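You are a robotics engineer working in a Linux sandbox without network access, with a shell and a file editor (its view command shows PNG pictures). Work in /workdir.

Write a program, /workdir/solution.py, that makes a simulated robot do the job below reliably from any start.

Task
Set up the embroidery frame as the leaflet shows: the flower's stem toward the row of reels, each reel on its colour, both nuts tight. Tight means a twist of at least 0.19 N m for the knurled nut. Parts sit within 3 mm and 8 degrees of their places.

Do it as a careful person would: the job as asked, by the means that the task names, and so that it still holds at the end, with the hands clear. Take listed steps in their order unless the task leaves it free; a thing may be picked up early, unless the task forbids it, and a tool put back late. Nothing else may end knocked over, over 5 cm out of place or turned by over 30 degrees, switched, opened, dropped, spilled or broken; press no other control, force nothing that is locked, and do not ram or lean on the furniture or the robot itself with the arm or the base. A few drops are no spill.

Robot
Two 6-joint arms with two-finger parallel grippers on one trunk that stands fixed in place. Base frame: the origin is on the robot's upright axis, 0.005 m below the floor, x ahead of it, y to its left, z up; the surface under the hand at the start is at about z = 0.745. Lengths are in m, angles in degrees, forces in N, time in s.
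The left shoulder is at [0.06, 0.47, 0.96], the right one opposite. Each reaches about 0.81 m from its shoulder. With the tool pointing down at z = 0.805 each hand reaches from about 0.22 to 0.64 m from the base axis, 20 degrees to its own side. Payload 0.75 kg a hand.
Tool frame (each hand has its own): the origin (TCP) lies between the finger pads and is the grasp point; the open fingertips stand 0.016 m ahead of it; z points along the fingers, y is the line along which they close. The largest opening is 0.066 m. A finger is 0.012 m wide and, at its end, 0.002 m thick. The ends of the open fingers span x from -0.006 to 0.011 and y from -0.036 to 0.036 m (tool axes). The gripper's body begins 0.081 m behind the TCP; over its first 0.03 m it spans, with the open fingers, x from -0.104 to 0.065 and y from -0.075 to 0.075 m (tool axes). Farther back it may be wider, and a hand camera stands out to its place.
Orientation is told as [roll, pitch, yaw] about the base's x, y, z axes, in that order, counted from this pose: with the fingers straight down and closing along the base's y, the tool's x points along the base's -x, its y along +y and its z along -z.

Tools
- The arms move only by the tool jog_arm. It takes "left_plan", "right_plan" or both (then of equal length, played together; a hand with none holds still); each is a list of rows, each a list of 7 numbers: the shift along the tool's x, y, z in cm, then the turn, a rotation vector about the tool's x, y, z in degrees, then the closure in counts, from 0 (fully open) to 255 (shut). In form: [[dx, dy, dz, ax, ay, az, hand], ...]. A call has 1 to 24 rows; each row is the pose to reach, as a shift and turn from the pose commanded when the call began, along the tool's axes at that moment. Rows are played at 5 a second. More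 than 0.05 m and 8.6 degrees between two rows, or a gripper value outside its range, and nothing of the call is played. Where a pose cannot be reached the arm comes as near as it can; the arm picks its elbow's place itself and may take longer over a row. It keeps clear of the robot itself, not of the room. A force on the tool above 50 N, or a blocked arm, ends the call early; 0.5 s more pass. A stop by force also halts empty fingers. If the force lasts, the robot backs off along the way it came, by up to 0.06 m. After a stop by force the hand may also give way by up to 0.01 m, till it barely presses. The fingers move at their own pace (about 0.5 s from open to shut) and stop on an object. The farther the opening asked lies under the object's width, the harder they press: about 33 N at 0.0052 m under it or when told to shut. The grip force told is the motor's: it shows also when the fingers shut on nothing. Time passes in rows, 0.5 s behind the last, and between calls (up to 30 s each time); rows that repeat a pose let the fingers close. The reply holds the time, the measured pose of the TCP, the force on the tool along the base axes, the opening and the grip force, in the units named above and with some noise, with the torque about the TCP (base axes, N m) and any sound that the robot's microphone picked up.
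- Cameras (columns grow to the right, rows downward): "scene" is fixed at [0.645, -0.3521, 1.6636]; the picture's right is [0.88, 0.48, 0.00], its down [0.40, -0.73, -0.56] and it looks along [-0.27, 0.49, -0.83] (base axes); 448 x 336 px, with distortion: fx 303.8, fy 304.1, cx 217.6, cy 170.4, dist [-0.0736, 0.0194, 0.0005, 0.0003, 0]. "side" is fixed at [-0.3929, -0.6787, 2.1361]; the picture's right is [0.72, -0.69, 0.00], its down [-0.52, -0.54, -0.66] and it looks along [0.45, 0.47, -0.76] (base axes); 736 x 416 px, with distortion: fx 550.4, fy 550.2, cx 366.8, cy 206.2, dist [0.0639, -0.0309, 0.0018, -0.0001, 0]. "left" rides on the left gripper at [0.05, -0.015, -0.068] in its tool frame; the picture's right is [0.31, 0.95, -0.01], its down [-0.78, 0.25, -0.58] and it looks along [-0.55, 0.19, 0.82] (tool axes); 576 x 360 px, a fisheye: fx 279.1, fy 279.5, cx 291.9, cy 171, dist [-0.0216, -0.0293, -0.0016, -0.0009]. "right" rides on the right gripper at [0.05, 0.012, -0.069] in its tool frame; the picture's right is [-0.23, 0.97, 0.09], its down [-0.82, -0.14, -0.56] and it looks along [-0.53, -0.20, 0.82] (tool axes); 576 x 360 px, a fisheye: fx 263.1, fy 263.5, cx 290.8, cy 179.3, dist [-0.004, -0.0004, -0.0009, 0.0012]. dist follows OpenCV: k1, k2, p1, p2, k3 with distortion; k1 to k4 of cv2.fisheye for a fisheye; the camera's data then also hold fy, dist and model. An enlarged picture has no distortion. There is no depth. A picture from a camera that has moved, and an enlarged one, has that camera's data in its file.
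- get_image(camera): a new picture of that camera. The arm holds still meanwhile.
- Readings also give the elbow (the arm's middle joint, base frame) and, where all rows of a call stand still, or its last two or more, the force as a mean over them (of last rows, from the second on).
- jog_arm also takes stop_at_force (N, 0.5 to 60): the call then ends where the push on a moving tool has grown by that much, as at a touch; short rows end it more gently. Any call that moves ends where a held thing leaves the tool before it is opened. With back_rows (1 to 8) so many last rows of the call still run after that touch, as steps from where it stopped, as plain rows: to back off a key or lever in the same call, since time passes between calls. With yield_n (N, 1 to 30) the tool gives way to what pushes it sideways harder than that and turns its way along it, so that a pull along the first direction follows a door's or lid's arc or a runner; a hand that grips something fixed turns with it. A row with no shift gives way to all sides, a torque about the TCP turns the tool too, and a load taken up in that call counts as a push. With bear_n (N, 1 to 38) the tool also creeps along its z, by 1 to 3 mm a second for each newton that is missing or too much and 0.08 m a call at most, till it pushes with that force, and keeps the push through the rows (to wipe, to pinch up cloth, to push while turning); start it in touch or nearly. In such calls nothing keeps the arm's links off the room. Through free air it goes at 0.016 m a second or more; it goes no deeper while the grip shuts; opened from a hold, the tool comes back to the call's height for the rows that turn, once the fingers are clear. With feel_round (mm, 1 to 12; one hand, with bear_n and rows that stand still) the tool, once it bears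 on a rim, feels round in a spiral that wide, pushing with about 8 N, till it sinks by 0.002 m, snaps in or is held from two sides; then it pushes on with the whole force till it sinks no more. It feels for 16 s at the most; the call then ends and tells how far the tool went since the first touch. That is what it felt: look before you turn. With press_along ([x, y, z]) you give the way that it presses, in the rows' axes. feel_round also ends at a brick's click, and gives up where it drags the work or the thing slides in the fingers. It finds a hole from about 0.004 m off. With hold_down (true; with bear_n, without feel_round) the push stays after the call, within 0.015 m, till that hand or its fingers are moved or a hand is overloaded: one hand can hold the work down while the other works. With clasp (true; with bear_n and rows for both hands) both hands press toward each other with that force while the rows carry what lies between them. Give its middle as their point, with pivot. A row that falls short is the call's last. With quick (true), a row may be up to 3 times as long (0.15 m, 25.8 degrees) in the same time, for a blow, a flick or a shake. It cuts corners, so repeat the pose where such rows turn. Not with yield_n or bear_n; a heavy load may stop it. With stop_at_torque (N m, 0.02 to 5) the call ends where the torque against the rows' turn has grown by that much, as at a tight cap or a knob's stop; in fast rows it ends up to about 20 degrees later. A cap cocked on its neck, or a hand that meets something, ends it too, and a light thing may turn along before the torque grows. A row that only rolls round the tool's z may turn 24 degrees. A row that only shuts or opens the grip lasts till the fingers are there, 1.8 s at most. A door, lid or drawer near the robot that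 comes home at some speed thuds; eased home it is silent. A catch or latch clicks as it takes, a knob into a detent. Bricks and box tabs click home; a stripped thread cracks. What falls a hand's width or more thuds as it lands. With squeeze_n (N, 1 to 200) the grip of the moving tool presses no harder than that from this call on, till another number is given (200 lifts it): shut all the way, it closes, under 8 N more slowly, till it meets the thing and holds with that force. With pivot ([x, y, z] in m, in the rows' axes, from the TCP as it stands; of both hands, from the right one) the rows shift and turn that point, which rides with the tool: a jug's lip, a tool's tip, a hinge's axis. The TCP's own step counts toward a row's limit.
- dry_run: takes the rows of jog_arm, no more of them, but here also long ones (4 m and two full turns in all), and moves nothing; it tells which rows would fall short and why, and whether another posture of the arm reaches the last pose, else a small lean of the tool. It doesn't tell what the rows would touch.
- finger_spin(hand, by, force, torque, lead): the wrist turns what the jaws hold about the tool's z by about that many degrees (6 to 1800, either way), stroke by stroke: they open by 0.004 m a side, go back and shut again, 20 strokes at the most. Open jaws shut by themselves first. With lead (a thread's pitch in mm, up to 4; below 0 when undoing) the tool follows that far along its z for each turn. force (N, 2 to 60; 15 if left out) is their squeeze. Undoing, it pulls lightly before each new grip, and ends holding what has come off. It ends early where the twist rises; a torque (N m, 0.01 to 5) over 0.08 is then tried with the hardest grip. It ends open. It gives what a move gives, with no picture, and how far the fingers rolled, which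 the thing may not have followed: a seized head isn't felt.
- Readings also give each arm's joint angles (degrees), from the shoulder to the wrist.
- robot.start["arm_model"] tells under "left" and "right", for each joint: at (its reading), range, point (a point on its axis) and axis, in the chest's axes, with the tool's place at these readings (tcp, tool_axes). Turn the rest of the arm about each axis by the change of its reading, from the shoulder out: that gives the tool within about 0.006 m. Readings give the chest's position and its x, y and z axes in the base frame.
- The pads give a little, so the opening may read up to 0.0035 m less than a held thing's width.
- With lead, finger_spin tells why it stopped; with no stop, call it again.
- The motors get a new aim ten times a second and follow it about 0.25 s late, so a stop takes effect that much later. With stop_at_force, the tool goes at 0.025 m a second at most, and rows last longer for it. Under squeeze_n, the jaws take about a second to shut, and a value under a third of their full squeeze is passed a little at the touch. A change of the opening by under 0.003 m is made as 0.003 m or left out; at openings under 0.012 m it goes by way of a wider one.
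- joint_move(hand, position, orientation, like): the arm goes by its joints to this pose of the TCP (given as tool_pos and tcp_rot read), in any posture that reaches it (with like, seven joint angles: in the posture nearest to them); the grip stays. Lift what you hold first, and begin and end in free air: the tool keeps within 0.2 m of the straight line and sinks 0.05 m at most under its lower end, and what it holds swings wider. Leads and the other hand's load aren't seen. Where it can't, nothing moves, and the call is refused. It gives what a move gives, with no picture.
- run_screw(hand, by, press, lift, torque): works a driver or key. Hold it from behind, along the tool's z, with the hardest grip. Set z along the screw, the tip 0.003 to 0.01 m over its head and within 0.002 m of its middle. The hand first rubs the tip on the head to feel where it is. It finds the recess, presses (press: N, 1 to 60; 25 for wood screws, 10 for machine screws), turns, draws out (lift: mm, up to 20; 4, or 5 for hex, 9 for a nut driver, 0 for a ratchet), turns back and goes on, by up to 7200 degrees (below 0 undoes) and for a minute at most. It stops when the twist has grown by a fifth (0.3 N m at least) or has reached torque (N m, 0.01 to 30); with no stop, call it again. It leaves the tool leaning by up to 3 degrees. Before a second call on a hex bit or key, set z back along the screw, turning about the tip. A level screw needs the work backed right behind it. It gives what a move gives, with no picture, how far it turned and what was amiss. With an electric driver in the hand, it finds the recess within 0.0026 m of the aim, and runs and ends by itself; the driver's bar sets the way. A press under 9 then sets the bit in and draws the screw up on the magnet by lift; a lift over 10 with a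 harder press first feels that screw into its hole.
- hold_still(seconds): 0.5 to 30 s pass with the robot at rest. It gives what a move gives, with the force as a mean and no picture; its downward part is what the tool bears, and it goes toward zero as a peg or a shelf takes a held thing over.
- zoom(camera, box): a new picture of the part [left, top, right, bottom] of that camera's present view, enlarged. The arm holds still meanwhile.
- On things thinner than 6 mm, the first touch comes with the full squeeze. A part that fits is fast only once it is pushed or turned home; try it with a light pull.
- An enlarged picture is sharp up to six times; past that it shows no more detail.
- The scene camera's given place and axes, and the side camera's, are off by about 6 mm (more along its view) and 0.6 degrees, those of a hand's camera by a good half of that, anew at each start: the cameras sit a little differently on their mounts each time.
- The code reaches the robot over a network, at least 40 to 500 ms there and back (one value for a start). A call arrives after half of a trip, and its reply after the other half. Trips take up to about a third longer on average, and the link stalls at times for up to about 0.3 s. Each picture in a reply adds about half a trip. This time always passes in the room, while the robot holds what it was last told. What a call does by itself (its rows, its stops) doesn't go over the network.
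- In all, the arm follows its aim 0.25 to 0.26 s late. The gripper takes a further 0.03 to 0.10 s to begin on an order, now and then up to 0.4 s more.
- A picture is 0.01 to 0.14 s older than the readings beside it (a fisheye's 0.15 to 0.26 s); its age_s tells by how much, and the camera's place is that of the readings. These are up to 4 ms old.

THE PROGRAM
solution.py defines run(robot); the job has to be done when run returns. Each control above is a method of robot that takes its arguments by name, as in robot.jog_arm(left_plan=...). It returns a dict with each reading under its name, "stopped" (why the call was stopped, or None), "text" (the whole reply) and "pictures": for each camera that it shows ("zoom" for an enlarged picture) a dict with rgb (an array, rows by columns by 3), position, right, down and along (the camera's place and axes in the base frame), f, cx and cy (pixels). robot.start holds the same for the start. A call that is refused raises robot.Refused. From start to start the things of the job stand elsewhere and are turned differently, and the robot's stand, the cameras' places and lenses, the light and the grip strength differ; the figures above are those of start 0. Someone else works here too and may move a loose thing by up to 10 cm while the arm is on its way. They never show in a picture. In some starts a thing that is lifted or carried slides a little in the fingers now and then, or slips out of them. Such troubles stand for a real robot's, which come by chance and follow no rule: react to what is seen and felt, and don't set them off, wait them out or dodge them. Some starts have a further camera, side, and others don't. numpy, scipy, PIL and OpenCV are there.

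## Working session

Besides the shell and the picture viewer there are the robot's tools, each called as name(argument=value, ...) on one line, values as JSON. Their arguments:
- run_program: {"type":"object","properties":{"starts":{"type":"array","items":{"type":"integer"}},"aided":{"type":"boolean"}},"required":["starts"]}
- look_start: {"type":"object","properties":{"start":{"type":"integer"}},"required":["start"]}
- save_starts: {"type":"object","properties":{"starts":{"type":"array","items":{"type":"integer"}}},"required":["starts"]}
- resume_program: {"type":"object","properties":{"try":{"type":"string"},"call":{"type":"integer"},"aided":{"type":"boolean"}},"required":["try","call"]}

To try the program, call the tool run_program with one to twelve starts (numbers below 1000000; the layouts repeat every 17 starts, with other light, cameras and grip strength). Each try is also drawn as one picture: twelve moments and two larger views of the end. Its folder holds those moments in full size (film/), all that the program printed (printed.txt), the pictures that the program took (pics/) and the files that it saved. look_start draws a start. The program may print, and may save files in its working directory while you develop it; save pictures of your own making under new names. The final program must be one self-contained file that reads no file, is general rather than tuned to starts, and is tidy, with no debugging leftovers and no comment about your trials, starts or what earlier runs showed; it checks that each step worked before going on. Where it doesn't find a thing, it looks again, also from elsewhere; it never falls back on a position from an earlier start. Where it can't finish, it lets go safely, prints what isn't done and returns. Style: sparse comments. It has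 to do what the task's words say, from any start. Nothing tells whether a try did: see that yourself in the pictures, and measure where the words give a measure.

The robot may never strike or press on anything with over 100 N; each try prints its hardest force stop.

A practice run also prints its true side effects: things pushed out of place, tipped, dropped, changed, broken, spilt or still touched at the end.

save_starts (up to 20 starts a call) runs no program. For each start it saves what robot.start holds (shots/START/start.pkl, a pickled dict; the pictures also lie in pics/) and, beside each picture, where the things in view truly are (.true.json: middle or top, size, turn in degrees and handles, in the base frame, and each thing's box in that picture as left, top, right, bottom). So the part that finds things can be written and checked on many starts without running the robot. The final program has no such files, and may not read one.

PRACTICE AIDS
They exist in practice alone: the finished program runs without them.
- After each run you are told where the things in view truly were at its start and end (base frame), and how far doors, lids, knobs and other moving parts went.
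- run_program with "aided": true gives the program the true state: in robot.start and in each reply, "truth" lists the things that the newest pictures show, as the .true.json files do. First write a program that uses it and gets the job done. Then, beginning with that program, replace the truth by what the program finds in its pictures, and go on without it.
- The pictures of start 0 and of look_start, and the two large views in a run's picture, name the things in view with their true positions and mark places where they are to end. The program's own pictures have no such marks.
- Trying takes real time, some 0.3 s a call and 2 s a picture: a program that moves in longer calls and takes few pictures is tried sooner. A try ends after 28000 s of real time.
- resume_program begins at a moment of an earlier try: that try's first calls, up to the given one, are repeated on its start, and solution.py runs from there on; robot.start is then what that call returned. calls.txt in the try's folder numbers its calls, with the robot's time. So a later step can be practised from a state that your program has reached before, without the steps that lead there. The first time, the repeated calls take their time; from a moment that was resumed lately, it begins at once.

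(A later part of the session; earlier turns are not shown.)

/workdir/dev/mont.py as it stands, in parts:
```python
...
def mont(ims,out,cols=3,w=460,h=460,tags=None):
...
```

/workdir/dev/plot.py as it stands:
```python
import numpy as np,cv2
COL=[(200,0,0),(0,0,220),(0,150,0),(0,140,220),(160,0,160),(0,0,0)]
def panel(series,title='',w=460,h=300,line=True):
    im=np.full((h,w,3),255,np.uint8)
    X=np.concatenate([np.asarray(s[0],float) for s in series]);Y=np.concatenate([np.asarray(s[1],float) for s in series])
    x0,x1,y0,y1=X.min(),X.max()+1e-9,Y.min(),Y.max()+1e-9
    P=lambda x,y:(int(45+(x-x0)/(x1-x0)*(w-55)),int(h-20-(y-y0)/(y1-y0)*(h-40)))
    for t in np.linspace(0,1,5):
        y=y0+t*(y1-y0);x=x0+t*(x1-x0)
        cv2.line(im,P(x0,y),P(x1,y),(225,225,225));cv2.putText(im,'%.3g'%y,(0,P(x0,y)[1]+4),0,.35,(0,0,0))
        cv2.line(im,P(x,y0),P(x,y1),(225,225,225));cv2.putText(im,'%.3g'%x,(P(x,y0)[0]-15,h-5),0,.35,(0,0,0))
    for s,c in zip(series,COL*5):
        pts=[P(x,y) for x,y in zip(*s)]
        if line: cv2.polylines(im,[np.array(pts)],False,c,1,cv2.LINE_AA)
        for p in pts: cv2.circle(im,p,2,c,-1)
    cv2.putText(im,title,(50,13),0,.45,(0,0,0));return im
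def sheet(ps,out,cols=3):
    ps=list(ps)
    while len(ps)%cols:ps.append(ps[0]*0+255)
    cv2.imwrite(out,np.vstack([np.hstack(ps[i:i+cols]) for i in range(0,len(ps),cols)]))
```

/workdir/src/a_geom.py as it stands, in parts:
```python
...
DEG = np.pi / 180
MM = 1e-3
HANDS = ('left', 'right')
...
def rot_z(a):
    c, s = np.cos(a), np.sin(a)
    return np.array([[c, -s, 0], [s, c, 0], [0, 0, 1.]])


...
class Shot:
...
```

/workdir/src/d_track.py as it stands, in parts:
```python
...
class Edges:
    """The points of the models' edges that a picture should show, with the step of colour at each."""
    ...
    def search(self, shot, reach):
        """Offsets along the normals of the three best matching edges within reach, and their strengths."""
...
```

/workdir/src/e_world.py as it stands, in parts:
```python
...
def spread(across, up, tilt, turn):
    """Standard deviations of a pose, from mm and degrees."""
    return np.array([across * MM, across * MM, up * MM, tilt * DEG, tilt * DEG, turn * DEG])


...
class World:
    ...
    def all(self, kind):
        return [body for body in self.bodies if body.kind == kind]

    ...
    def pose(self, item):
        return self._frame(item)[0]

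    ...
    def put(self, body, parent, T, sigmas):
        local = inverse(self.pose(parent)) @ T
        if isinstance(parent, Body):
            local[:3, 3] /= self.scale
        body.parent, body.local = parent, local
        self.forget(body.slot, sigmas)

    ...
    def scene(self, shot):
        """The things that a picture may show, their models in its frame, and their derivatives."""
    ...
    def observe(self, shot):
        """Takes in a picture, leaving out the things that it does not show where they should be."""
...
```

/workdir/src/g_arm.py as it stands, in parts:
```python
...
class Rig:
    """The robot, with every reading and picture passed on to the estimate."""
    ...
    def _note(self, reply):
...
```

```bash
cd /workdir && cat src/g_arm.py dev/build.sh dev/hooks.py dev/x_survey.py dev/mont.py
```

```text
# ---------------------------------------------------------------- moving the arms

OPEN = .066


class Trouble(Exception):
    """A step did not work."""


def tool_pose(position, yaw, tilt=0.):
    """The tool pointing down, tilted toward the direction yaw, in which its camera looks."""
    return pose(position, rot_z(yaw) @ rot_y(-tilt) @ DOWN)


def beside_shoulder(hand, inward, distance, height, tilt=0., look=None):
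    side = -np.sign(SHOULDER[hand][1]) * DEG
    place = SHOULDER[hand] + rot_z(side * inward)[0] * [distance, -distance, 0]
    return tool_pose([*place[:2], height], side * (inward if look is None else look), tilt * DEG)


def jacobian(hand, q, point):
    points, axes, _ = chain(hand, q)
    return np.c_[np.cross(axes, point - np.array(points)), axes].T


def gap(A, B):
    """The shift and turn, in base axes, from pose A to pose B."""
    return np.r_[B[:3, 3] - A[:3, 3], rotvec(B[:3, :3] @ A[:3, :3].T)]


def between(A, B, step=.008):
    d = gap(A, B)
    n = int(max(norm(d[:3]) / step, norm(d[3:]) / (3 * DEG))) + 1
    return [pose(A[:3, 3] + d[:3] * k / n, rot(d[3:] * k / n) @ A[:3, :3]) for k in range(1, n + 1)]


def swing(hand, start, end, step=.028):
    length = norm(forward(hand, end)[:3, 3] - forward(hand, start)[:3, 3])
    n = int(1.3 * max(length / step, np.abs(end - start).max() / (6 * DEG))) + 1
    t = np.arange(1, n + 1) / n
    return list(start + np.outer(t - .1 * np.sin(2 * np.pi * t), end - start))


class Arm:
    """Drives one arm joint by joint, allowing for each joint's sag and friction."""
    SCATTER = np.array([.07, .1, .12, .15, .2, .22]) * DEG

    def __init__(self, rig, hand):
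        self.rig, self.world, self.hand = rig, rig.world, hand
        self.command, self.bias, self.opening = None, np.zeros(6), OPEN

    @property
    def q(self):
        return self.world.joints[self.hand]

    @property
    def tool(self):
        return self.world.pose(self.hand)

    @property
    def width(self):
        return self.world.width[self.hand]

    def solve(self, T):
        q = joints_for(self.hand, T)
        for _ in range(3):
            q = joints_for(self.hand, inverse(self.world.correction(self.hand, q)) @ T)
        return q

    def _aim(self, q, direction):
        load = gravity(self.hand, q)
        sag = np.array([0, .18, 0, 0, 0, .05]) + load * [0, .15, .062, .65, .35, 0]
        friction = np.array([.2, .55, .36, .18, .27, .28]) + np.abs(load) * [0, .072, 0, 0, 0, 0]
        return q + (direction * friction - sag) * DEG - self.bias

    def synchronise(self):
        """Gives the arm a known command near where it stands, which has to be in free air."""
        T = self.command = forward(self.hand, self._aim(self.q, 0))
        angles = Rotation.from_matrix(T[:3, :3] @ DOWN).as_euler('xyz', degrees=True)
        try:
            self.rig.call('joint_move', hand=self.hand, position=T[:3, 3].tolist(), orientation=angles.tolist())
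        except self.rig.robot.Refused:
            pass

    def send(self, poses, **options):
        """Plays commanded poses; tells why they were stopped, if they were."""
        rows, last = [], self.command
        for T in poses:
            d = gap(last, T)
            rows += between(last, T, .04) if norm(d[:3]) > .048 or norm(d[3:]) > 8.4 * DEG else [T]
            last = T
        closure = float(np.clip(255 * (1 - self.opening / OPEN), 0, 255))
        for k in range(0, len(rows), 24):
            steps = [inverse(self.command) @ T for T in rows[k:k + 24]]
            plan = [[*(T[:3, 3] * 100).tolist(), *(rotvec(T[:3, :3]) / DEG).tolist(), closure] for T in steps]
            stopped = self.rig.call('jog_arm', **{self.hand + '_plan': plan}, **options)['stopped']
            if stopped:
                self.command = forward(self.hand, self._aim(self.q, 0))
                return stopped
            self.command = rows[k:k + 24][-1]
        return None

    def follow(self, path, learn=True, **options):
        last, direction, poses = self.q, np.zeros(6), []
        for q in path:
            direction = np.where(np.abs(q - last) > .01 * DEG, np.sign(q - last), direction)
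            poses.append(forward(self.hand, self._aim(q, direction)))
            last = q
        stopped = self.send(poses + poses[-1:], **options)
        if stopped:
            raise Trouble(f'the {self.hand} arm was stopped: {stopped}')
        if learn:
            miss = (self.q - last) * np.abs(direction)
            self.bias += .15 * miss + .7 * (miss - np.clip(miss, -2.5 * self.SCATTER, 2.5 * self.SCATTER))
            self.bias = np.clip(self.bias, -4 * DEG, 4 * DEG)

    def line(self, target, step=.008, **options):
        self.follow([self.solve(T) for T in between(self.tool, target, step)], **options)

    def grip(self, opening, **options):
        self.opening = opening
        self.send([self.command] * 2, **options)

    def nudge(self, error, point, weights, fixed=()):
        """Takes out an error of the pose about a point, with as few joints as are worth moving."""
        J, wish = weights @ jacobian(self.hand, self.q, point), weights @ error
        noise = (J ** 2).sum(0) * self.SCATTER ** 2
        best = (np.inf, None)
        free = [j for j in range(6) if j not in fixed]
        for used in itertools.chain.from_iterable(itertools.combinations(free, n + 1) for n in range(len(free))):
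            used = list(used)
            step = np.zeros(6)
            damping = np.eye(len(used)) / (5 * DEG) ** 2
            step[used] = np.linalg.solve(J[:, used].T @ J[:, used] + damping, J[:, used].T @ wish)
            cost = norm(wish - J @ step) ** 2 + .3 * noise[used].sum() + norm(step / (5 * DEG)) ** 2
            if cost < best[0]:
                best = cost, step
        self.follow([self.q + best[1]])


class Rig:
    """The robot, with every reading and picture passed on to the estimate."""

    def __init__(self, robot):
        self.robot, self.world, self.last = robot, World(), {}
        self._note(robot.start)
        for hand in HANDS:
            data = robot.start['pictures'].get(hand) or robot.get_image(camera=hand)['pictures'][hand]
            self.world.mount[hand] = inverse(self.world.read[hand]) @ Shot(hand, data).told
        self.arms = {hand: Arm(self, hand) for hand in HANDS}
        self.fixed = [name for name in ('scene', 'side') if name in robot.start['pictures']]

    def _note(self, reply):
        self.last.update(reply)
        for hand, mirror in zip(HANDS, (-1, 1)):
            if hand + '_tool_pos' in reply:
                R = Rotation.from_euler('xyz', reply[hand + '_tcp_rot'], degrees=True).as_matrix() @ DOWN
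                read = pose(reply[hand + '_tool_pos'], R)
                q = np.delete(reply[hand + '_joint angles'], 2) * DEG * [mirror, 1, 1, mirror, 1, mirror]
                # The tool's reading is finer than those of the joints.
                weights = np.repeat([1 / (.05 * MM), 1 / (.03 * DEG)], 3)
                J = weights[:, None] * jacobian(hand, q, read[:3, 3])
                miss = weights * gap(forward(hand, q), read)
                q += np.linalg.solve(J.T @ J + np.eye(6) / (.06 * DEG) ** 2, J.T @ miss)
                self.world.moved(hand, read, q, reply[hand + '_gripper_width'])

    def call(self, name, **arguments):
        reply = getattr(self.robot, name)(**arguments)
        self._note(reply)
        return reply

    def picture(self, camera):
        return Shot(camera, self.call('get_image', camera=camera)['pictures'][camera])


#!/bin/bash
# usage: build.sh [extra files appended before the hooks]
cd /workdir; cat src/*.py "$@" dev/hooks.py > solution.py; python3 -m py_compile solution.py


# ======== practice hooks (not in the final program)
import pickle, traceback, time
np.set_printoptions(precision=2, suppress=True, linewidth=200)
class Recorder:
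    def __init__(self, robot):
        self._r, self.start, self.Refused, self.log = robot, robot.start, robot.Refused, [('start', {}, robot.start)]
    def __getattr__(self, name):
        def call(**k):
            try: r = getattr(self._r, name)(**k)
            except self.Refused as e:
                self.log.append((name, k, {'refused': str(e)})); print('REFUSED', name, e); raise
            self.log.append((name, k, r)); return r
        return call
REC = None
def ncall(): return sum('refused' not in l[2] for l in REC.log) - 1
_run = run
def run(robot):
    global REC
    REC = Recorder(robot); t = time.time()
    try: _run(REC)
    except Exception: print(traceback.format_exc())
    pickle.dump(REC.log, open('log.pkl', 'wb'))
    print('real %.0f s, cpu %.0f s' % (time.time() - t, time.process_time()))
def run(robot):
    rig=Rig(robot)
    for h,a in rig.arms.items():
        a.synchronise()
        a.follow(swing(h,a.q,a.solve(beside_shoulder(h,12,.3,1.06,15,50))))
    for c in rig.fixed: rig.picture(c)
    for h,a in rig.arms.items():
        rig.picture(h)
        for v in ((45,.4,1.07,-5),(15,.45,1.07,-10),(25,.22,1.05,-15)):
            q=a.solve(beside_shoulder(h,*v));a.follow(swing(h,a.q,q));rig.picture(h)
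        a.follow(swing(h,a.q,a.solve(beside_shoulder(h,12,.3,1.06,15,50))))
import sys,pickle,cv2,numpy as np
def mont(ims,out,cols=3,w=460,h=460,tags=None):
    o=[]
    for n,i in enumerate(ims):
        s=min(w/i.shape[1],h/i.shape[0]); j=cv2.resize(i,None,fx=s,fy=s,interpolation=cv2.INTER_AREA if s<1 else cv2.INTER_CUBIC)[:h,:w]
        c=np.zeros((h,w,3),np.uint8);c[:j.shape[0],:j.shape[1]]=j
        if tags: cv2.putText(c,str(tags[n]),(3,14),0,.5,(255,255,0),1)
        o.append(c)
    while len(o)%cols:o.append(o[0]*0)
    cv2.imwrite(out,np.vstack([np.hstack(o[i:i+cols]) for i in range(0,len(o),cols)])[...,::-1])
if __name__=='__main__':
    L=pickle.load(open(sys.argv[1]+'/log.pkl','rb'))
    ix=[int(i) for i in sys.argv[3:]]
    mont([list(L[i][2]['pictures'].values())[0]['rgb'] for i in ix],sys.argv[2],tags=ix)
```

View /workdir/start0/pics/000_scene.png

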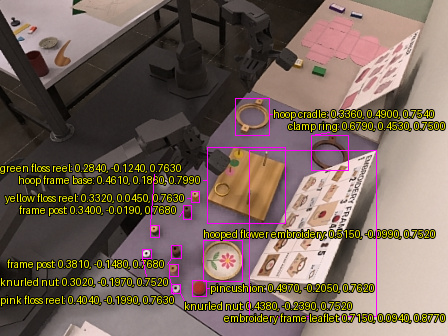

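```bash
cd /workdir && cat dev/ident.py | head -60; cat ov2.py; ls pics | tail -40; ls shots/0 shots/0/pics; python3 -c "
import json;d=json.load(open('shots/0/pics/000_scene.true.json'));print(json.dumps(d)[:3500])"
```

```text
import sys,pickle,time;sys.path.insert(0,'dev')
for f in('src/a_geom.py','src/b_solids.py','dev/shapes_dev.py','src/d_track.py'): exec(open(f).read())
from mont import mont
from plot import *
np.set_printoptions(precision=2,suppress=True,linewidth=200)
NAMES={'hoop frame base':'base','frame post':'post','hoop cradle':'cradle','hooped flower embroidery':'hoop','clamp ring':'ring','yellow floss reel':'yellow','green floss reel':'green','pink floss reel':'pink','pincushion':'cushion','knurled nut':'nut'}
def tool(h,r): return pose(r[h+'_tool_pos'],Rotation.from_euler('xyz',r[h+'_tcp_rot'],degrees=True).as_matrix()@DOWN)
def views(run,order):
    L=pickle.load(open(f'runs/{run}/log.pkl','rb'));out=[]
    tr=[t for t in L[0][2]['truth'] if t['name'] in NAMES];s=[t for t in tr if 'base' in t['name']][0]['size'][0]/.26
    objs=[(NAMES[t['name']],pose([*t['centre'][:2],t['foot_top_z'][0]],rot_z(t['yaw']*DEG))) for t in tr]
    for i,(n,k,r) in enumerate(L):
        if 'left_tool_pos' in r:last=r
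        if n in('zoom','get_image') and k['camera'] in HANDS:
            h=k['camera'];sh=Shot(h,list(r['pictures'].values())[0])
            out.append(dict(run=run,i=i,h=h,shot=sh,r=last,s=s,objs=objs,order=order,cam=sh.told.copy(),mount=inverse(tool(h,last))@sh.told))
    return out
def placed(v,S,d=D):
    C=inverse(v['cam']);w=v['r'][v['h']+'_gripper_width']/2*d['gain']
    return [(S[n],C@T,v['s']) for n,T in v['objs']]+[(S['finger%d'%g],inverse(v['mount'])@pose([0,g*w,0]),1.) for g in(-1,1)]
def jac(shot,P,n):
    g=np.stack([((shot.project(P+e*1e-5)-shot.project(P))*n).sum(1)/1e-5 for e in np.eye(3)],1)
    return np.c_[g,np.cross(P,g)]
def campts(pl,E):
    P=np.zeros((len(E.owner),3))
    for i in set(E.owner): P[E.owner==i]=apply(pl[i][1],E.points[E.owner==i]*pl[i][2])
    return P
def fit(v,S,key,wanted,reaches,prior):
    sh=v['shot']
    for reach in reaches:
        pl=placed(v,S);E=Edges(sh,pl,wanted)
        if len(E.owner)<8: return None
        off,st=E.search(sh,reach);J=jac(sh,campts(pl,E),E.normals);x=np.zeros(6)
        for sg in np.geomspace(reach*.6,max(.7,reach*.15),6):
            e=off-(J@x)[:,None];w=st/(1+(e/sg)**2)**2;k=w.argmax(1);a=np.arange(len(k));w=w[a,k];o=off[a,k]
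            H=J.T@(J*w[:,None]);x=np.linalg.solve(H/sg**2/10+np.diag(1/np.repeat(prior,3)**2),J.T@(w*o)/sg**2/10)
        v[key]=v[key]@inverse(twist(x))
    return E,o,w,J,H
def draw(v,S,z=2):
    sh=v['shot'];pl=placed(v,S);E=Edges(sh,pl,range(len(pl)));off,st=E.search(sh,4)
    im=cv2.resize(sh.rgb,None,fx=z,fy=z,interpolation=cv2.INTER_CUBIC)
    for p,o in zip(E.pixels,np.abs(off).min(1)):
        cv2.circle(im,tuple(np.round((p+.5)*z-.5).astype(int)),2,(0,255,0) if o<1 else (0,0,255) if o<5 else (255,0,0),-1)
    return im
def locate(V,d):
    prev=None
    for v in V:
        S=shapes(dict(d,order=v['order']));n=len(v['objs'])
        if v['shot'].model is None and prev is not None:
            v['cam']=prev['cam'].copy();v['mount']=prev['mount'].copy();v['res']=fit(v,S,'cam',range(n),[12,6,4],[.002,.005])
        else:
            fit(v,S,'mount',[n,n+1],[20,8,3],[.004,.001])
            v['res']=fit(v,S,'cam',range(n),[40,25,15,8,4,3],[.01,.05]);prev=v
def refine(V,d,keys,body,reach,prior=(.003,.02)):
    d=dict(d);A=np.eye(len(keys))*.3;B=np.zeros(len(keys));ws=[]
    Sd=[shapes(dict(d,**{k:d[k]+1e-4},order=V[0]['order'])) for k in keys];SS={}
    for v in V:
        S=SS.setdefault(tuple(v['order']),None) or shapes(dict(d,order=v['order']));SS[tuple(v['order'])]=S
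        names=[n for n,_ in v['objs']]+['finger-1','finger1'];sh=v['shot']
        groups=[[len(names)-2,len(names)-1]] if body=='finger' else [[i] for i,n in enumerate(names) if n in body.split()]
import pickle,json,numpy as np,cv2,glob
def things(s):
    th={}
    for f in glob.glob(f'shots/{s}/pics/*.true.json'):
        for t in json.load(open(f))['things']:
            th[(t['name'],tuple(t['centre']))]=t
    return list(th.values())
if __name__=='__main__':
  ims=[]
  for s in range(17):
    st=pickle.load(open(f'shots/{s}/start.pkl','rb'))
    im=np.full((330,480,3),255,np.uint8)
    P=lambda x,y:(int(240-y*350),int(325-x*350))
    row=[]
    for t in things(s):
        x,y,z=t['centre'];a=np.radians(t['yaw']);sx,sy,_=t['size']
        u=np.array([np.cos(a),np.sin(a)]);v=np.array([-u[1],u[0]])
        pts=np.array([P(*(np.array([x,y])+u*sx/2*i+v*sy/2*j)) for i,j in((1,1),(1,-1),(-1,-1),(-1,1))])
        cv2.polylines(im,[pts],True,(0,0,0));
        if sx>.1: cv2.line(im,P(x,y),P(*(np.array([x,y])-v*sy/2)),(255,0,0))
        n=t['name']
        cv2.putText(im,n.split()[-1][:6] if 'reel' not in n else n[:1],P(x,y),0,.35,(0,0,200))
        if any(k in n for k in('base','cradle','clamp','hooped','frame leaflet')): row.append(f"{n.split()[-1][:4]} {x:.2f},{y:.2f},{t['yaw']:.0f}"+(f" s={sx:.3f} z={t['foot_top_z'][0]}" if 'base' in n else ''))
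        if t['tilt']: print('TILT',t)
    for y in(.47,-.47):
        cv2.circle(im,P(.06,y),4,(0,128,0),-1);cv2.circle(im,P(.06,y),int(.6*350),(0,128,0));
    cv2.putText(im,str(s),(5,20),0,.7,(0,0,0))
    print(s,' | '.join(sorted(row)))
    ims.append(im)
  ims.append(ims[0]*0)
  cv2.imwrite('pics/top1.png',np.vstack([np.hstack(ims[i:i+3]) for i in (0,3,6)]))
  cv2.imwrite('pics/top2.png',np.vstack([np.hstack(ims[i:i+3]) for i in (9,12,15)]))
m1.png
m2.png
ov1.png
ov2.png
top1.png
top2.png
shots/0:
pics
start.pkl

shots/0/pics:
000_left.json
000_left.png
000_left.true.json
000_right.json
000_right.png
000_right.true.json
000_scene.json
000_scene.png
000_scene.true.json
000_side.json
000_side.png
000_side.true.json
{"time_s": 0.0, "things": [{"name": "hoop frame base", "centre": [0.461, 0.186, 0.799], "size": [0.245, 0.203, 0.108], "yaw": -85.0, "tilt": 0, "foot_top_z": [0.745, 0.853], "box": [207, 147, 285, 223]}, {"name": "frame post", "centre": [0.381, -0.148, 0.768], "size": [0.024, 0.024, 0.047], "yaw": -134.0, "tilt": 0, "foot_top_z": [0.745, 0.792], "box": [171, 245, 181, 258]}, {"name": "frame post", "centre": [0.34, -0.019, 0.768], "size": [0.024, 0.024, 0.047], "yaw": -80.0, "tilt": 0, "foot_top_z": [0.745, 0.792], "box": [183, 205, 191, 219]}, {"name": "hoop cradle", "centre": [0.336, 0.49, 0.754], "size": [0.2, 0.139, 0.019], "yaw": -85.0, "tilt": 0, "foot_top_z": [0.745, 0.764], "box": [235, 98, 269, 135]}, {"name": "hooped flower embroidery", "centre": [0.515, -0.099, 0.752], "size": [0.121, 0.121, 0.015], "yaw": -62.0, "tilt": 0, "foot_top_z": [0.745, 0.76], "box": [203, 240, 242, 281]}, {"name": "clamp ring", "centre": [0.679, 0.453, 0.75], "size": [0.2, 0.139, 0.009], "yaw": -81.0, "tilt": 0, "foot_top_z": [0.745, 0.754], "box": [311, 135, 348, 170]},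 {"name": "yellow floss reel", "centre": [0.332, 0.045, 0.763], "size": [0.024, 0.022, 0.036], "yaw": 160.0, "tilt": 0, "foot_top_z": [0.745, 0.781], "box": [191, 191, 199, 202]}, {"name": "green floss reel", "centre": [0.284, -0.124, 0.763], "size": [0.024, 0.022, 0.036], "yaw": -112.0, "tilt": 0, "foot_top_z": [0.745, 0.781], "box": [150, 225, 159, 237]}, {"name": "pink floss reel", "centre": [0.404, -0.199, 0.763], "size": [0.024, 0.022, 0.036], "yaw": -35.0, "tilt": 0, "foot_top_z": [0.745, 0.781], "box": [169, 264, 178, 276]}, {"name": "pincushion", "centre": [0.497, -0.205, 0.762], "size": [0.041, 0.041, 0.034], "yaw": -62.0, "tilt": 0, "foot_top_z": [0.745, 0.779], "box": [192, 280, 206, 296]}, {"name": "knurled nut", "centre": [0.302, -0.197, 0.752], "size": [0.024, 0.024, 0.014], "yaw": 152.0, "tilt": 0, "foot_top_z": [0.745, 0.759], "box": [142, 249, 151, 258]}, {"name": "knurled nut", "centre": [0.438, -0.239, 0.752], "size": [0.024, 0.024, 0.014], "yaw": -72.0, "tilt": 0, "foot_top_z": [0.745, 0.759], "box": [171, 284, 180, 293]}, {"name": "embroidery frame leaflet", "centre": [0.715, 0.094, 0.877], "size": [0.42, 0.193, 0.265], "yaw": -93.0, "tilt": 0, "foot_top_z": [0.745, 1.01], "box": [249, 150, 376, 316]}]}
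```

View /workdir/pics/top1.png

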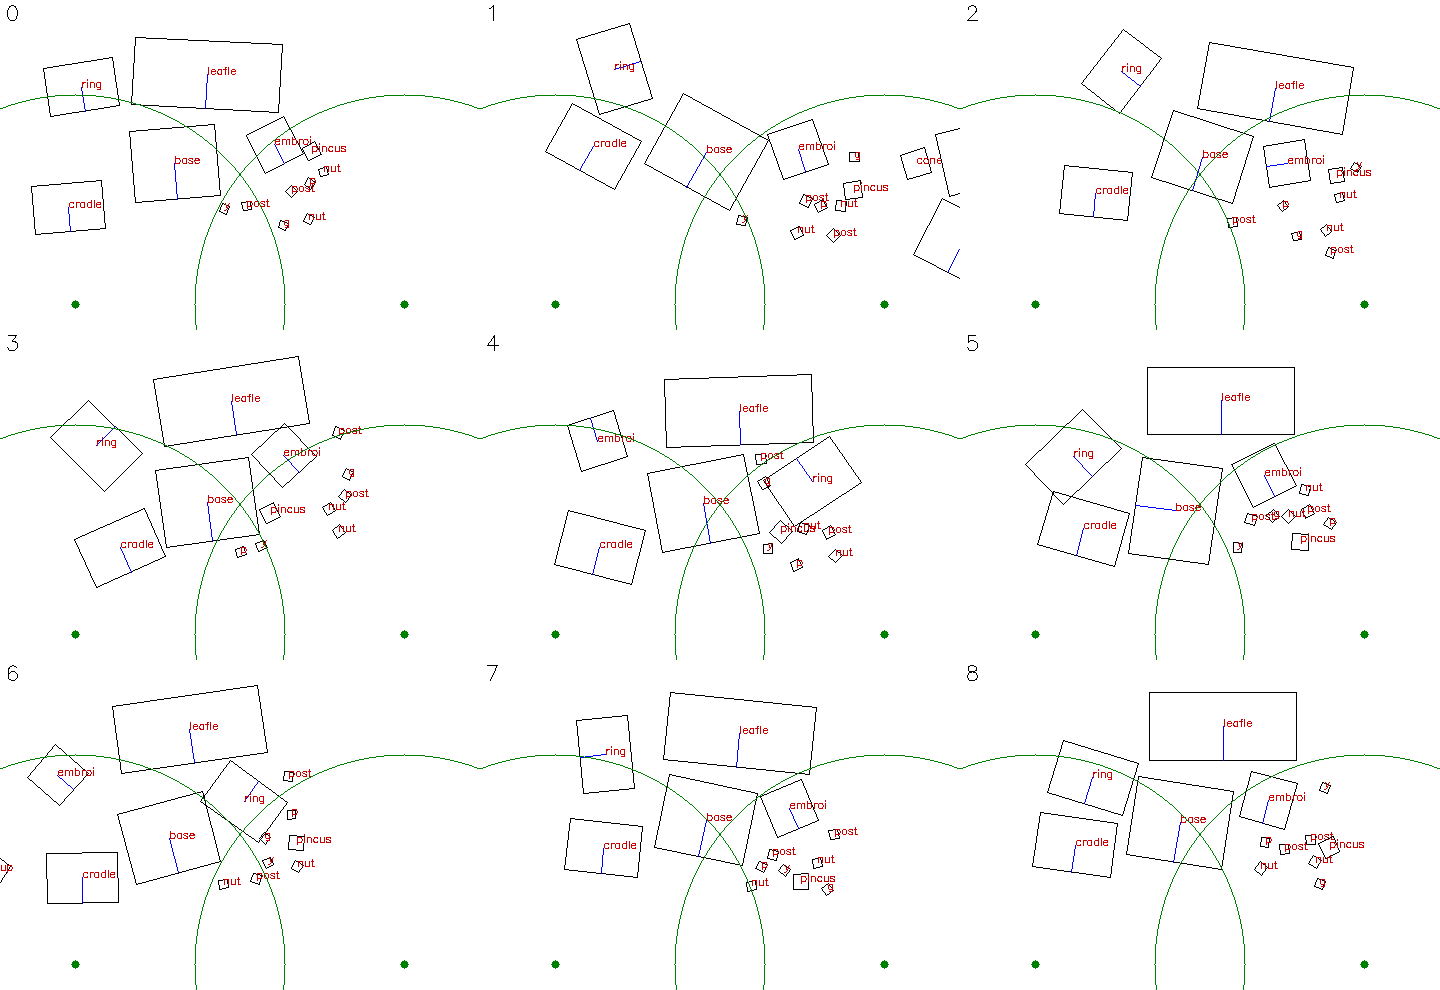

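View /workdir/pics/top2.png

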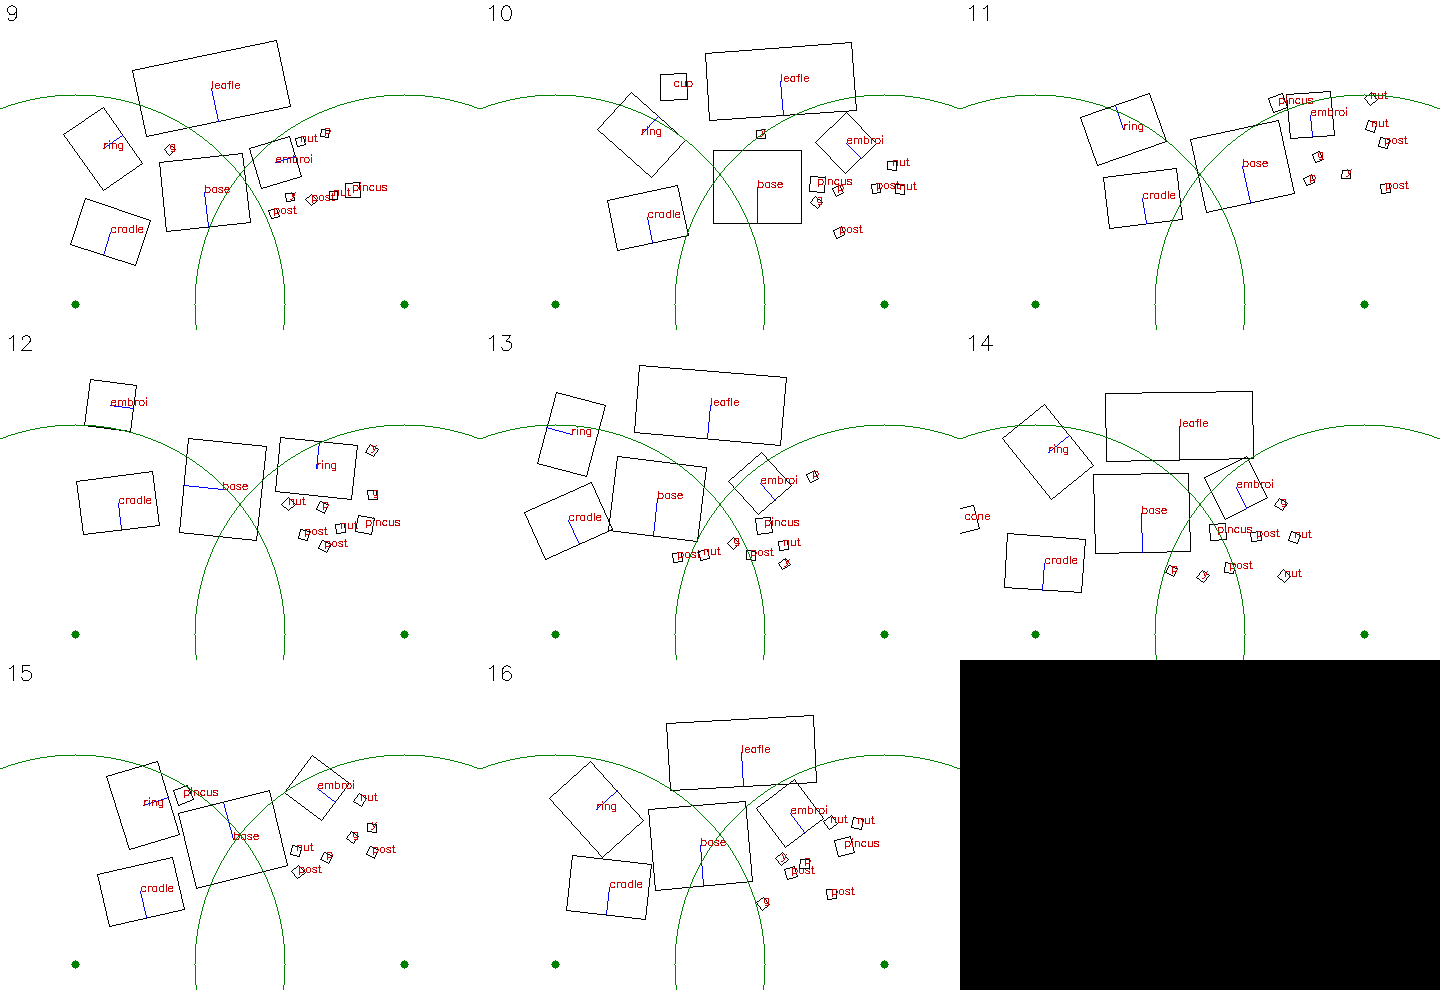

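```bash
cd /workdir && python3 - <<'E'
import pickle,sys
sys.path.insert(0,'dev')
from mont import mont
L=pickle.load(open('runs/008_start4/log.pkl','rb'))
ix=[i for i,l in enumerate(L) if l[0]=='get_image']
print(ix)
mont([list(L[i][2]['pictures'].values())[0]['rgb'] for i in ix],'pics/m1.png',cols=3,w=576,h=360,tags=ix)
E
```

```text
[5, 6, 7, 9, 11, 13, 15, 17, 19, 21]
```

View /workdir/pics/m1.png

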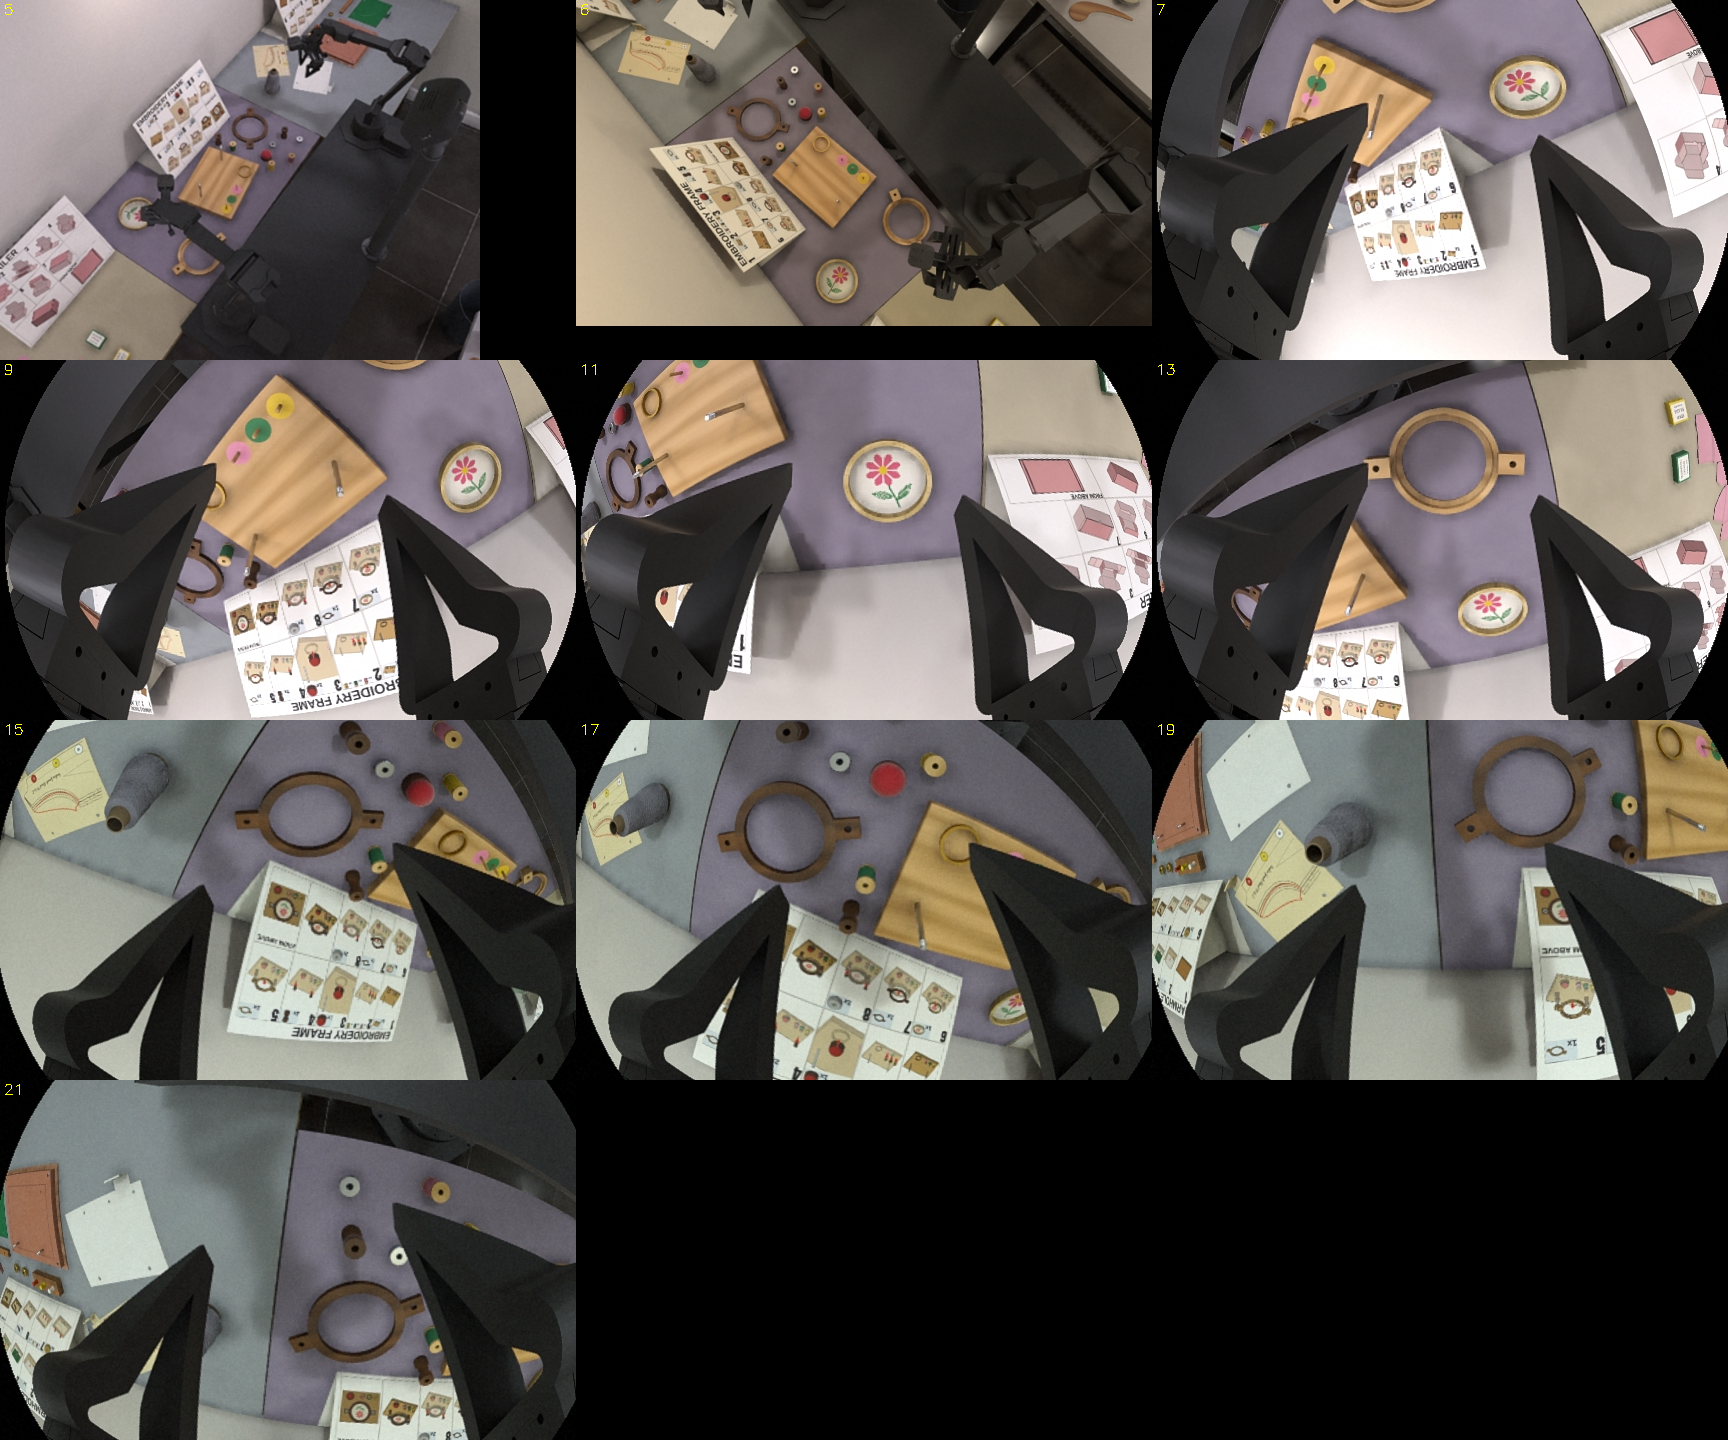

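```bash
cd /workdir && cat > dev/off.py <<'E'
import sys,pickle,time,glob;sys.path.insert(0,'/workdir/dev')
for f in sorted(glob.glob('/workdir/src/*.py')): exec(compile(open(f).read(),f,'exec'))
from mont import mont
np.set_printoptions(precision=2,suppress=True,linewidth=200)
NAMES={'hoop frame base':'base','frame post':'post','hoop cradle':'cradle','hooped flower embroidery':'hoop','clamp ring':'ring','yellow floss reel':'yellow','green floss reel':'green','pink floss reel':'pink','pincushion':'cushion','knurled nut':'nut','embroidery frame leaflet':'leaflet'}
def load(run): return pickle.load(open(f'/workdir/runs/{run}/log.pkl','rb'))
class Fake:
    def __init__(s,L): s.start=L[0][2]
def truths(L):
    th={}
    for n,k,r in L:
        for t in r.get('truth',[]):
            if t['name'] in NAMES: th.setdefault((t['name'],tuple(np.round(t['centre'],2))),t)
    return [(NAMES[t['name']],pose([*t['centre'][:2],t['foot_top_z'][0]],rot_z(t['yaw']*DEG)),t) for t in th.values()]
def draw(w,sh,z=1):
    items,pl,_=w.scene(sh);im=cv2.resize(sh.rgb,None,fx=z,fy=z,interpolation=cv2.INTER_CUBIC)
    E=Edges(sh,pl,[i for i,it in enumerate(items) if it is not None])
    if len(E.owner)==0: return im
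    off,st=E.search(sh,4)
    for p,o in zip(E.pixels,np.abs(off).min(1)):
        cv2.circle(im,tuple(np.round((p+.5)*z-.5).astype(int)),1 if z<2 else 2,(0,255,0) if o<1 else (0,0,255) if o<5 else (255,0,0),-1)
    return im
def name(it): return it if isinstance(it,str) else it.kind
def fmt(sc): return ' '.join(f'{name(k)}:{v[0]:.2f}/{v[1]}' for k,v in sc.items())
E
cat > t.py <<'E'
exec(open('dev/off.py').read())
for st in (4,1,6):
    L=load(f'008_start{st}');rig=Rig(Fake(L));w=rig.world;tr=truths(L)
    w.x[1]=tr[0][1][2,3]-.743
    for k,T,t in tr:
        b=[b for b in w.all(k) if not b.known][0];w.put(b,None,T,spread(3,0,0,3))
    ims=[]
    for i,(n,k,r) in enumerate(L):
        rig._note(r)
        if n=='get_image':
            sh=Shot(k['camera'],r['pictures'][k['camera']]);t=time.time();sc=w.observe(sh)
            print(i,sh.camera,'%.2fs'%(time.time()-t),fmt(sc));ims.append(draw(w,sh))
    print(w.scale,[t['size'][0]/.26 for k,T,t in tr if k=='base'],w.table,tr[0][1][2,3])
    for h in HANDS: print(h,w.x[w.offset[h]]/DEG,w.x[w.stand[h]][:3]/MM,w.x[w.cameras[h]][:3]/MM)
    if st==4: mont(ims,'pics/m1.png',cols=3,w=576,h=360)
E
python3 t.py
```

```text
5 scene 0.11s base:0.62/89 cradle:0.67/56 ring:0.68/67 hoop:0.64/31 cushion:0.37/15 pink:0.59/17 green:0.59/16 yellow:0.62/17 post:0.42/23 post:0.47/24 nut:0.00/4 nut:0.00/4
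6 side 0.12s base:0.77/105 cradle:0.74/125 ring:0.46/107 hoop:0.61/64 cushion:0.26/16 pink:0.65/25 green:0.76/25 yellow:0.65/25 post:0.67/27 post:0.70/29 nut:0.90/20 nut:0.86/20
7 left 0.16s base:0.68/120 cradle:0.81/34 hoop:0.74/113 post:0.23/18 left:0.98/43
9 left 0.05s base:0.44/204 cradle:0.93/12 ring:0.78/96 hoop:0.75/112 green:0.67/30 post:0.66/26 left:0.98/43
11 left 0.03s base:0.44/153 ring:0.73/69 hoop:0.67/136 cushion:0.45/9 green:0.74/18 left:0.97/43
13 left 0.03s base:0.55/86 cradle:0.71/255 hoop:0.73/106 left:0.99/43
15 right 0.19s base:0.16/132 ring:0.75/205 hoop:0.35/8 cushion:0.44/22 pink:0.74/29 green:0.60/29 yellow:0.69/30 post:0.54/29 post:0.59/30 nut:0.52/21 right:0.90/50
17 right 0.09s base:0.28/232 ring:0.69/203 hoop:0.59/55 cushion:0.12/26 green:0.66/29 yellow:0.73/28 post:0.48/30 post:0.51/26 nut:0.60/22 right:0.97/50
19 right 0.05s base:0.26/87 ring:0.69/185 green:0.65/28 post:0.62/20 right:0.92/50
21 right 0.05s base:0.06/15 ring:0.77/195 pink:0.68/27 green:0.56/26 post:0.69/29 post:0.62/31 nut:0.57/19 nut:0.68/22 right:0.96/50
1.0734143193902717 [1.076923076923077] 0.7461926821461224 0.741
left [ 0.24 -0.74 -0.65 -1.44 -2.79  2.94] [-6.68 -0.34 -3.43] [ 3.5   1.79 -4.36]
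right [ 0.13  0.07 -0.2  -0.97 -0.38  1.73] [-1.09  2.08  2.88] [ 0.29 -2.76  0.15]
6 scene 0.06s base:0.71/69 cradle:0.83/147 ring:0.84/118 cushion:0.60/10 green:0.70/12 yellow:0.73/8 post:0.45/14
7 side 0.11s base:0.71/94 cradle:0.81/133 ring:0.73/104 hoop:0.57/57 cushion:0.27/15 pink:0.81/21 green:0.86/24 yellow:0.75/20 post:0.69/19 post:0.75/22 nut:0.82/20 nut:0.80/20
8 left 0.11s base:0.67/106 cradle:0.77/264 ring:0.85/102 left:0.92/48
10 left 0.05s base:0.60/215 cradle:0.70/238 hoop:0.56/50 left:0.91/48
12 left 0.03s base:0.64/140 cradle:0.84/225 ring:0.84/177 hoop:0.40/12 left:0.95/48
14 left 0.04s base:0.48/81 cradle:0.71/246 ring:0.82/144 left:0.73/48
16 right 0.20s base:0.48/68 ring:0.53/67 hoop:0.85/116 cushion:0.49/10 pink:0.83/23 green:0.76/26 yellow:0.82/30 post:0.72/26 nut:0.93/3 right:0.95/43
18 right 0.05s base:0.45/180 cradle:0.51/35 ring:0.83/104 hoop:0.75/115 cushion:0.45/20 pink:0.81/26 green:0.69/28 yellow:0.68/26 post:0.70/28 nut:0.59/17 right:0.90/42
20 right 0.03s base:0.47/89 hoop:0.69/116 cushion:0.37/10 green:0.69/24 right:0.90/43
22 right 0.05s base:0.49/34 hoop:0.86/112 cushion:0.27/24 pink:0.74/26 green:0.68/29 post:0.70/29 post:0.69/29 nut:0.81/8 nut:0.66/20 right:0.97/40
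1.0619299631752541 [1.0615384615384615] 0.7469323868415755 0.745
left [ 0.61  0.   -0.3  -1.15  1.87 -0.92] [ 3.26 -0.27 -1.31] [ 1.69  0.04 -2.62]
right [-0.12 -0.42  0.08  1.54 -1.88 -0.33] [-3.76 -1.81 -0.73] [-0.13 -1.11 -2.51]
5 scene 0.12s base:0.62/134 cradle:0.80/159 ring:0.63/88 hoop:0.70/80 cushion:0.63/14 pink:0.45/17 green:0.56/16 yellow:0.47/17 post:0.50/23 post:0.42/16 nut:0.50/11 nut:0.14/10
6 side 0.05s base:0.69/74 cradle:0.83/54 ring:0.44/96 hoop:0.59/49 cushion:0.37/16 pink:0.65/28 green:0.52/26 yellow:0.56/26 post:0.62/31 post:0.71/28 nut:0.78/20 nut:0.71/20
7 left 0.09s base:0.63/196 ring:0.73/66 hoop:0.67/109 post:0.71/8 post:0.38/25 nut:0.57/20 left:0.86/45
9 left 0.05s base:0.53/201 cradle:0.74/43 ring:0.72/155 hoop:0.64/93 pink:0.59/23 post:0.64/22 post:0.45/29 nut:0.61/20 left:0.92/46
11 left 0.05s base:0.62/122 cradle:0.59/6 ring:0.62/76 hoop:0.68/102 pink:0.42/4 green:0.42/5 left:0.91/46
13 left 0.03s base:0.47/130 cradle:0.72/224 ring:0.56/31 hoop:0.63/59 left:0.96/46
15 right 0.15s ring:0.80/41 cushion:0.52/17 pink:0.36/24 green:0.34/4 yellow:0.49/30 post:0.41/26 post:0.33/29 nut:0.31/20 right:0.87/43
17 right 0.08s base:0.06/20 ring:0.64/154 cushion:0.26/26 pink:0.66/27 green:0.66/25 yellow:0.62/25 post:0.41/26 post:0.44/29 nut:0.37/20 nut:0.50/20 right:0.97/43
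19 right 0.04s base:0.44/39 ring:0.65/95 cushion:0.33/23 pink:0.68/27 green:0.57/26 yellow:0.57/16 right:0.95/43
21 right 0.03s right:0.97/43 post:0.33/29 pink:0.23/8
0.9622210585186011 [0.9576923076923076] 0.7346714783643977 0.733
left [-0.06  0.11  0.16  0.65  0.3  -2.17] [ 1.79 -0.21  0.95] [-1.16 -1.25  2.93]
right [ 1.62 -0.02 -0.21 -4.05 -0.9   4.15] [-0.48  0.12 -0.75] [-3.    0.2  -5.23]
```

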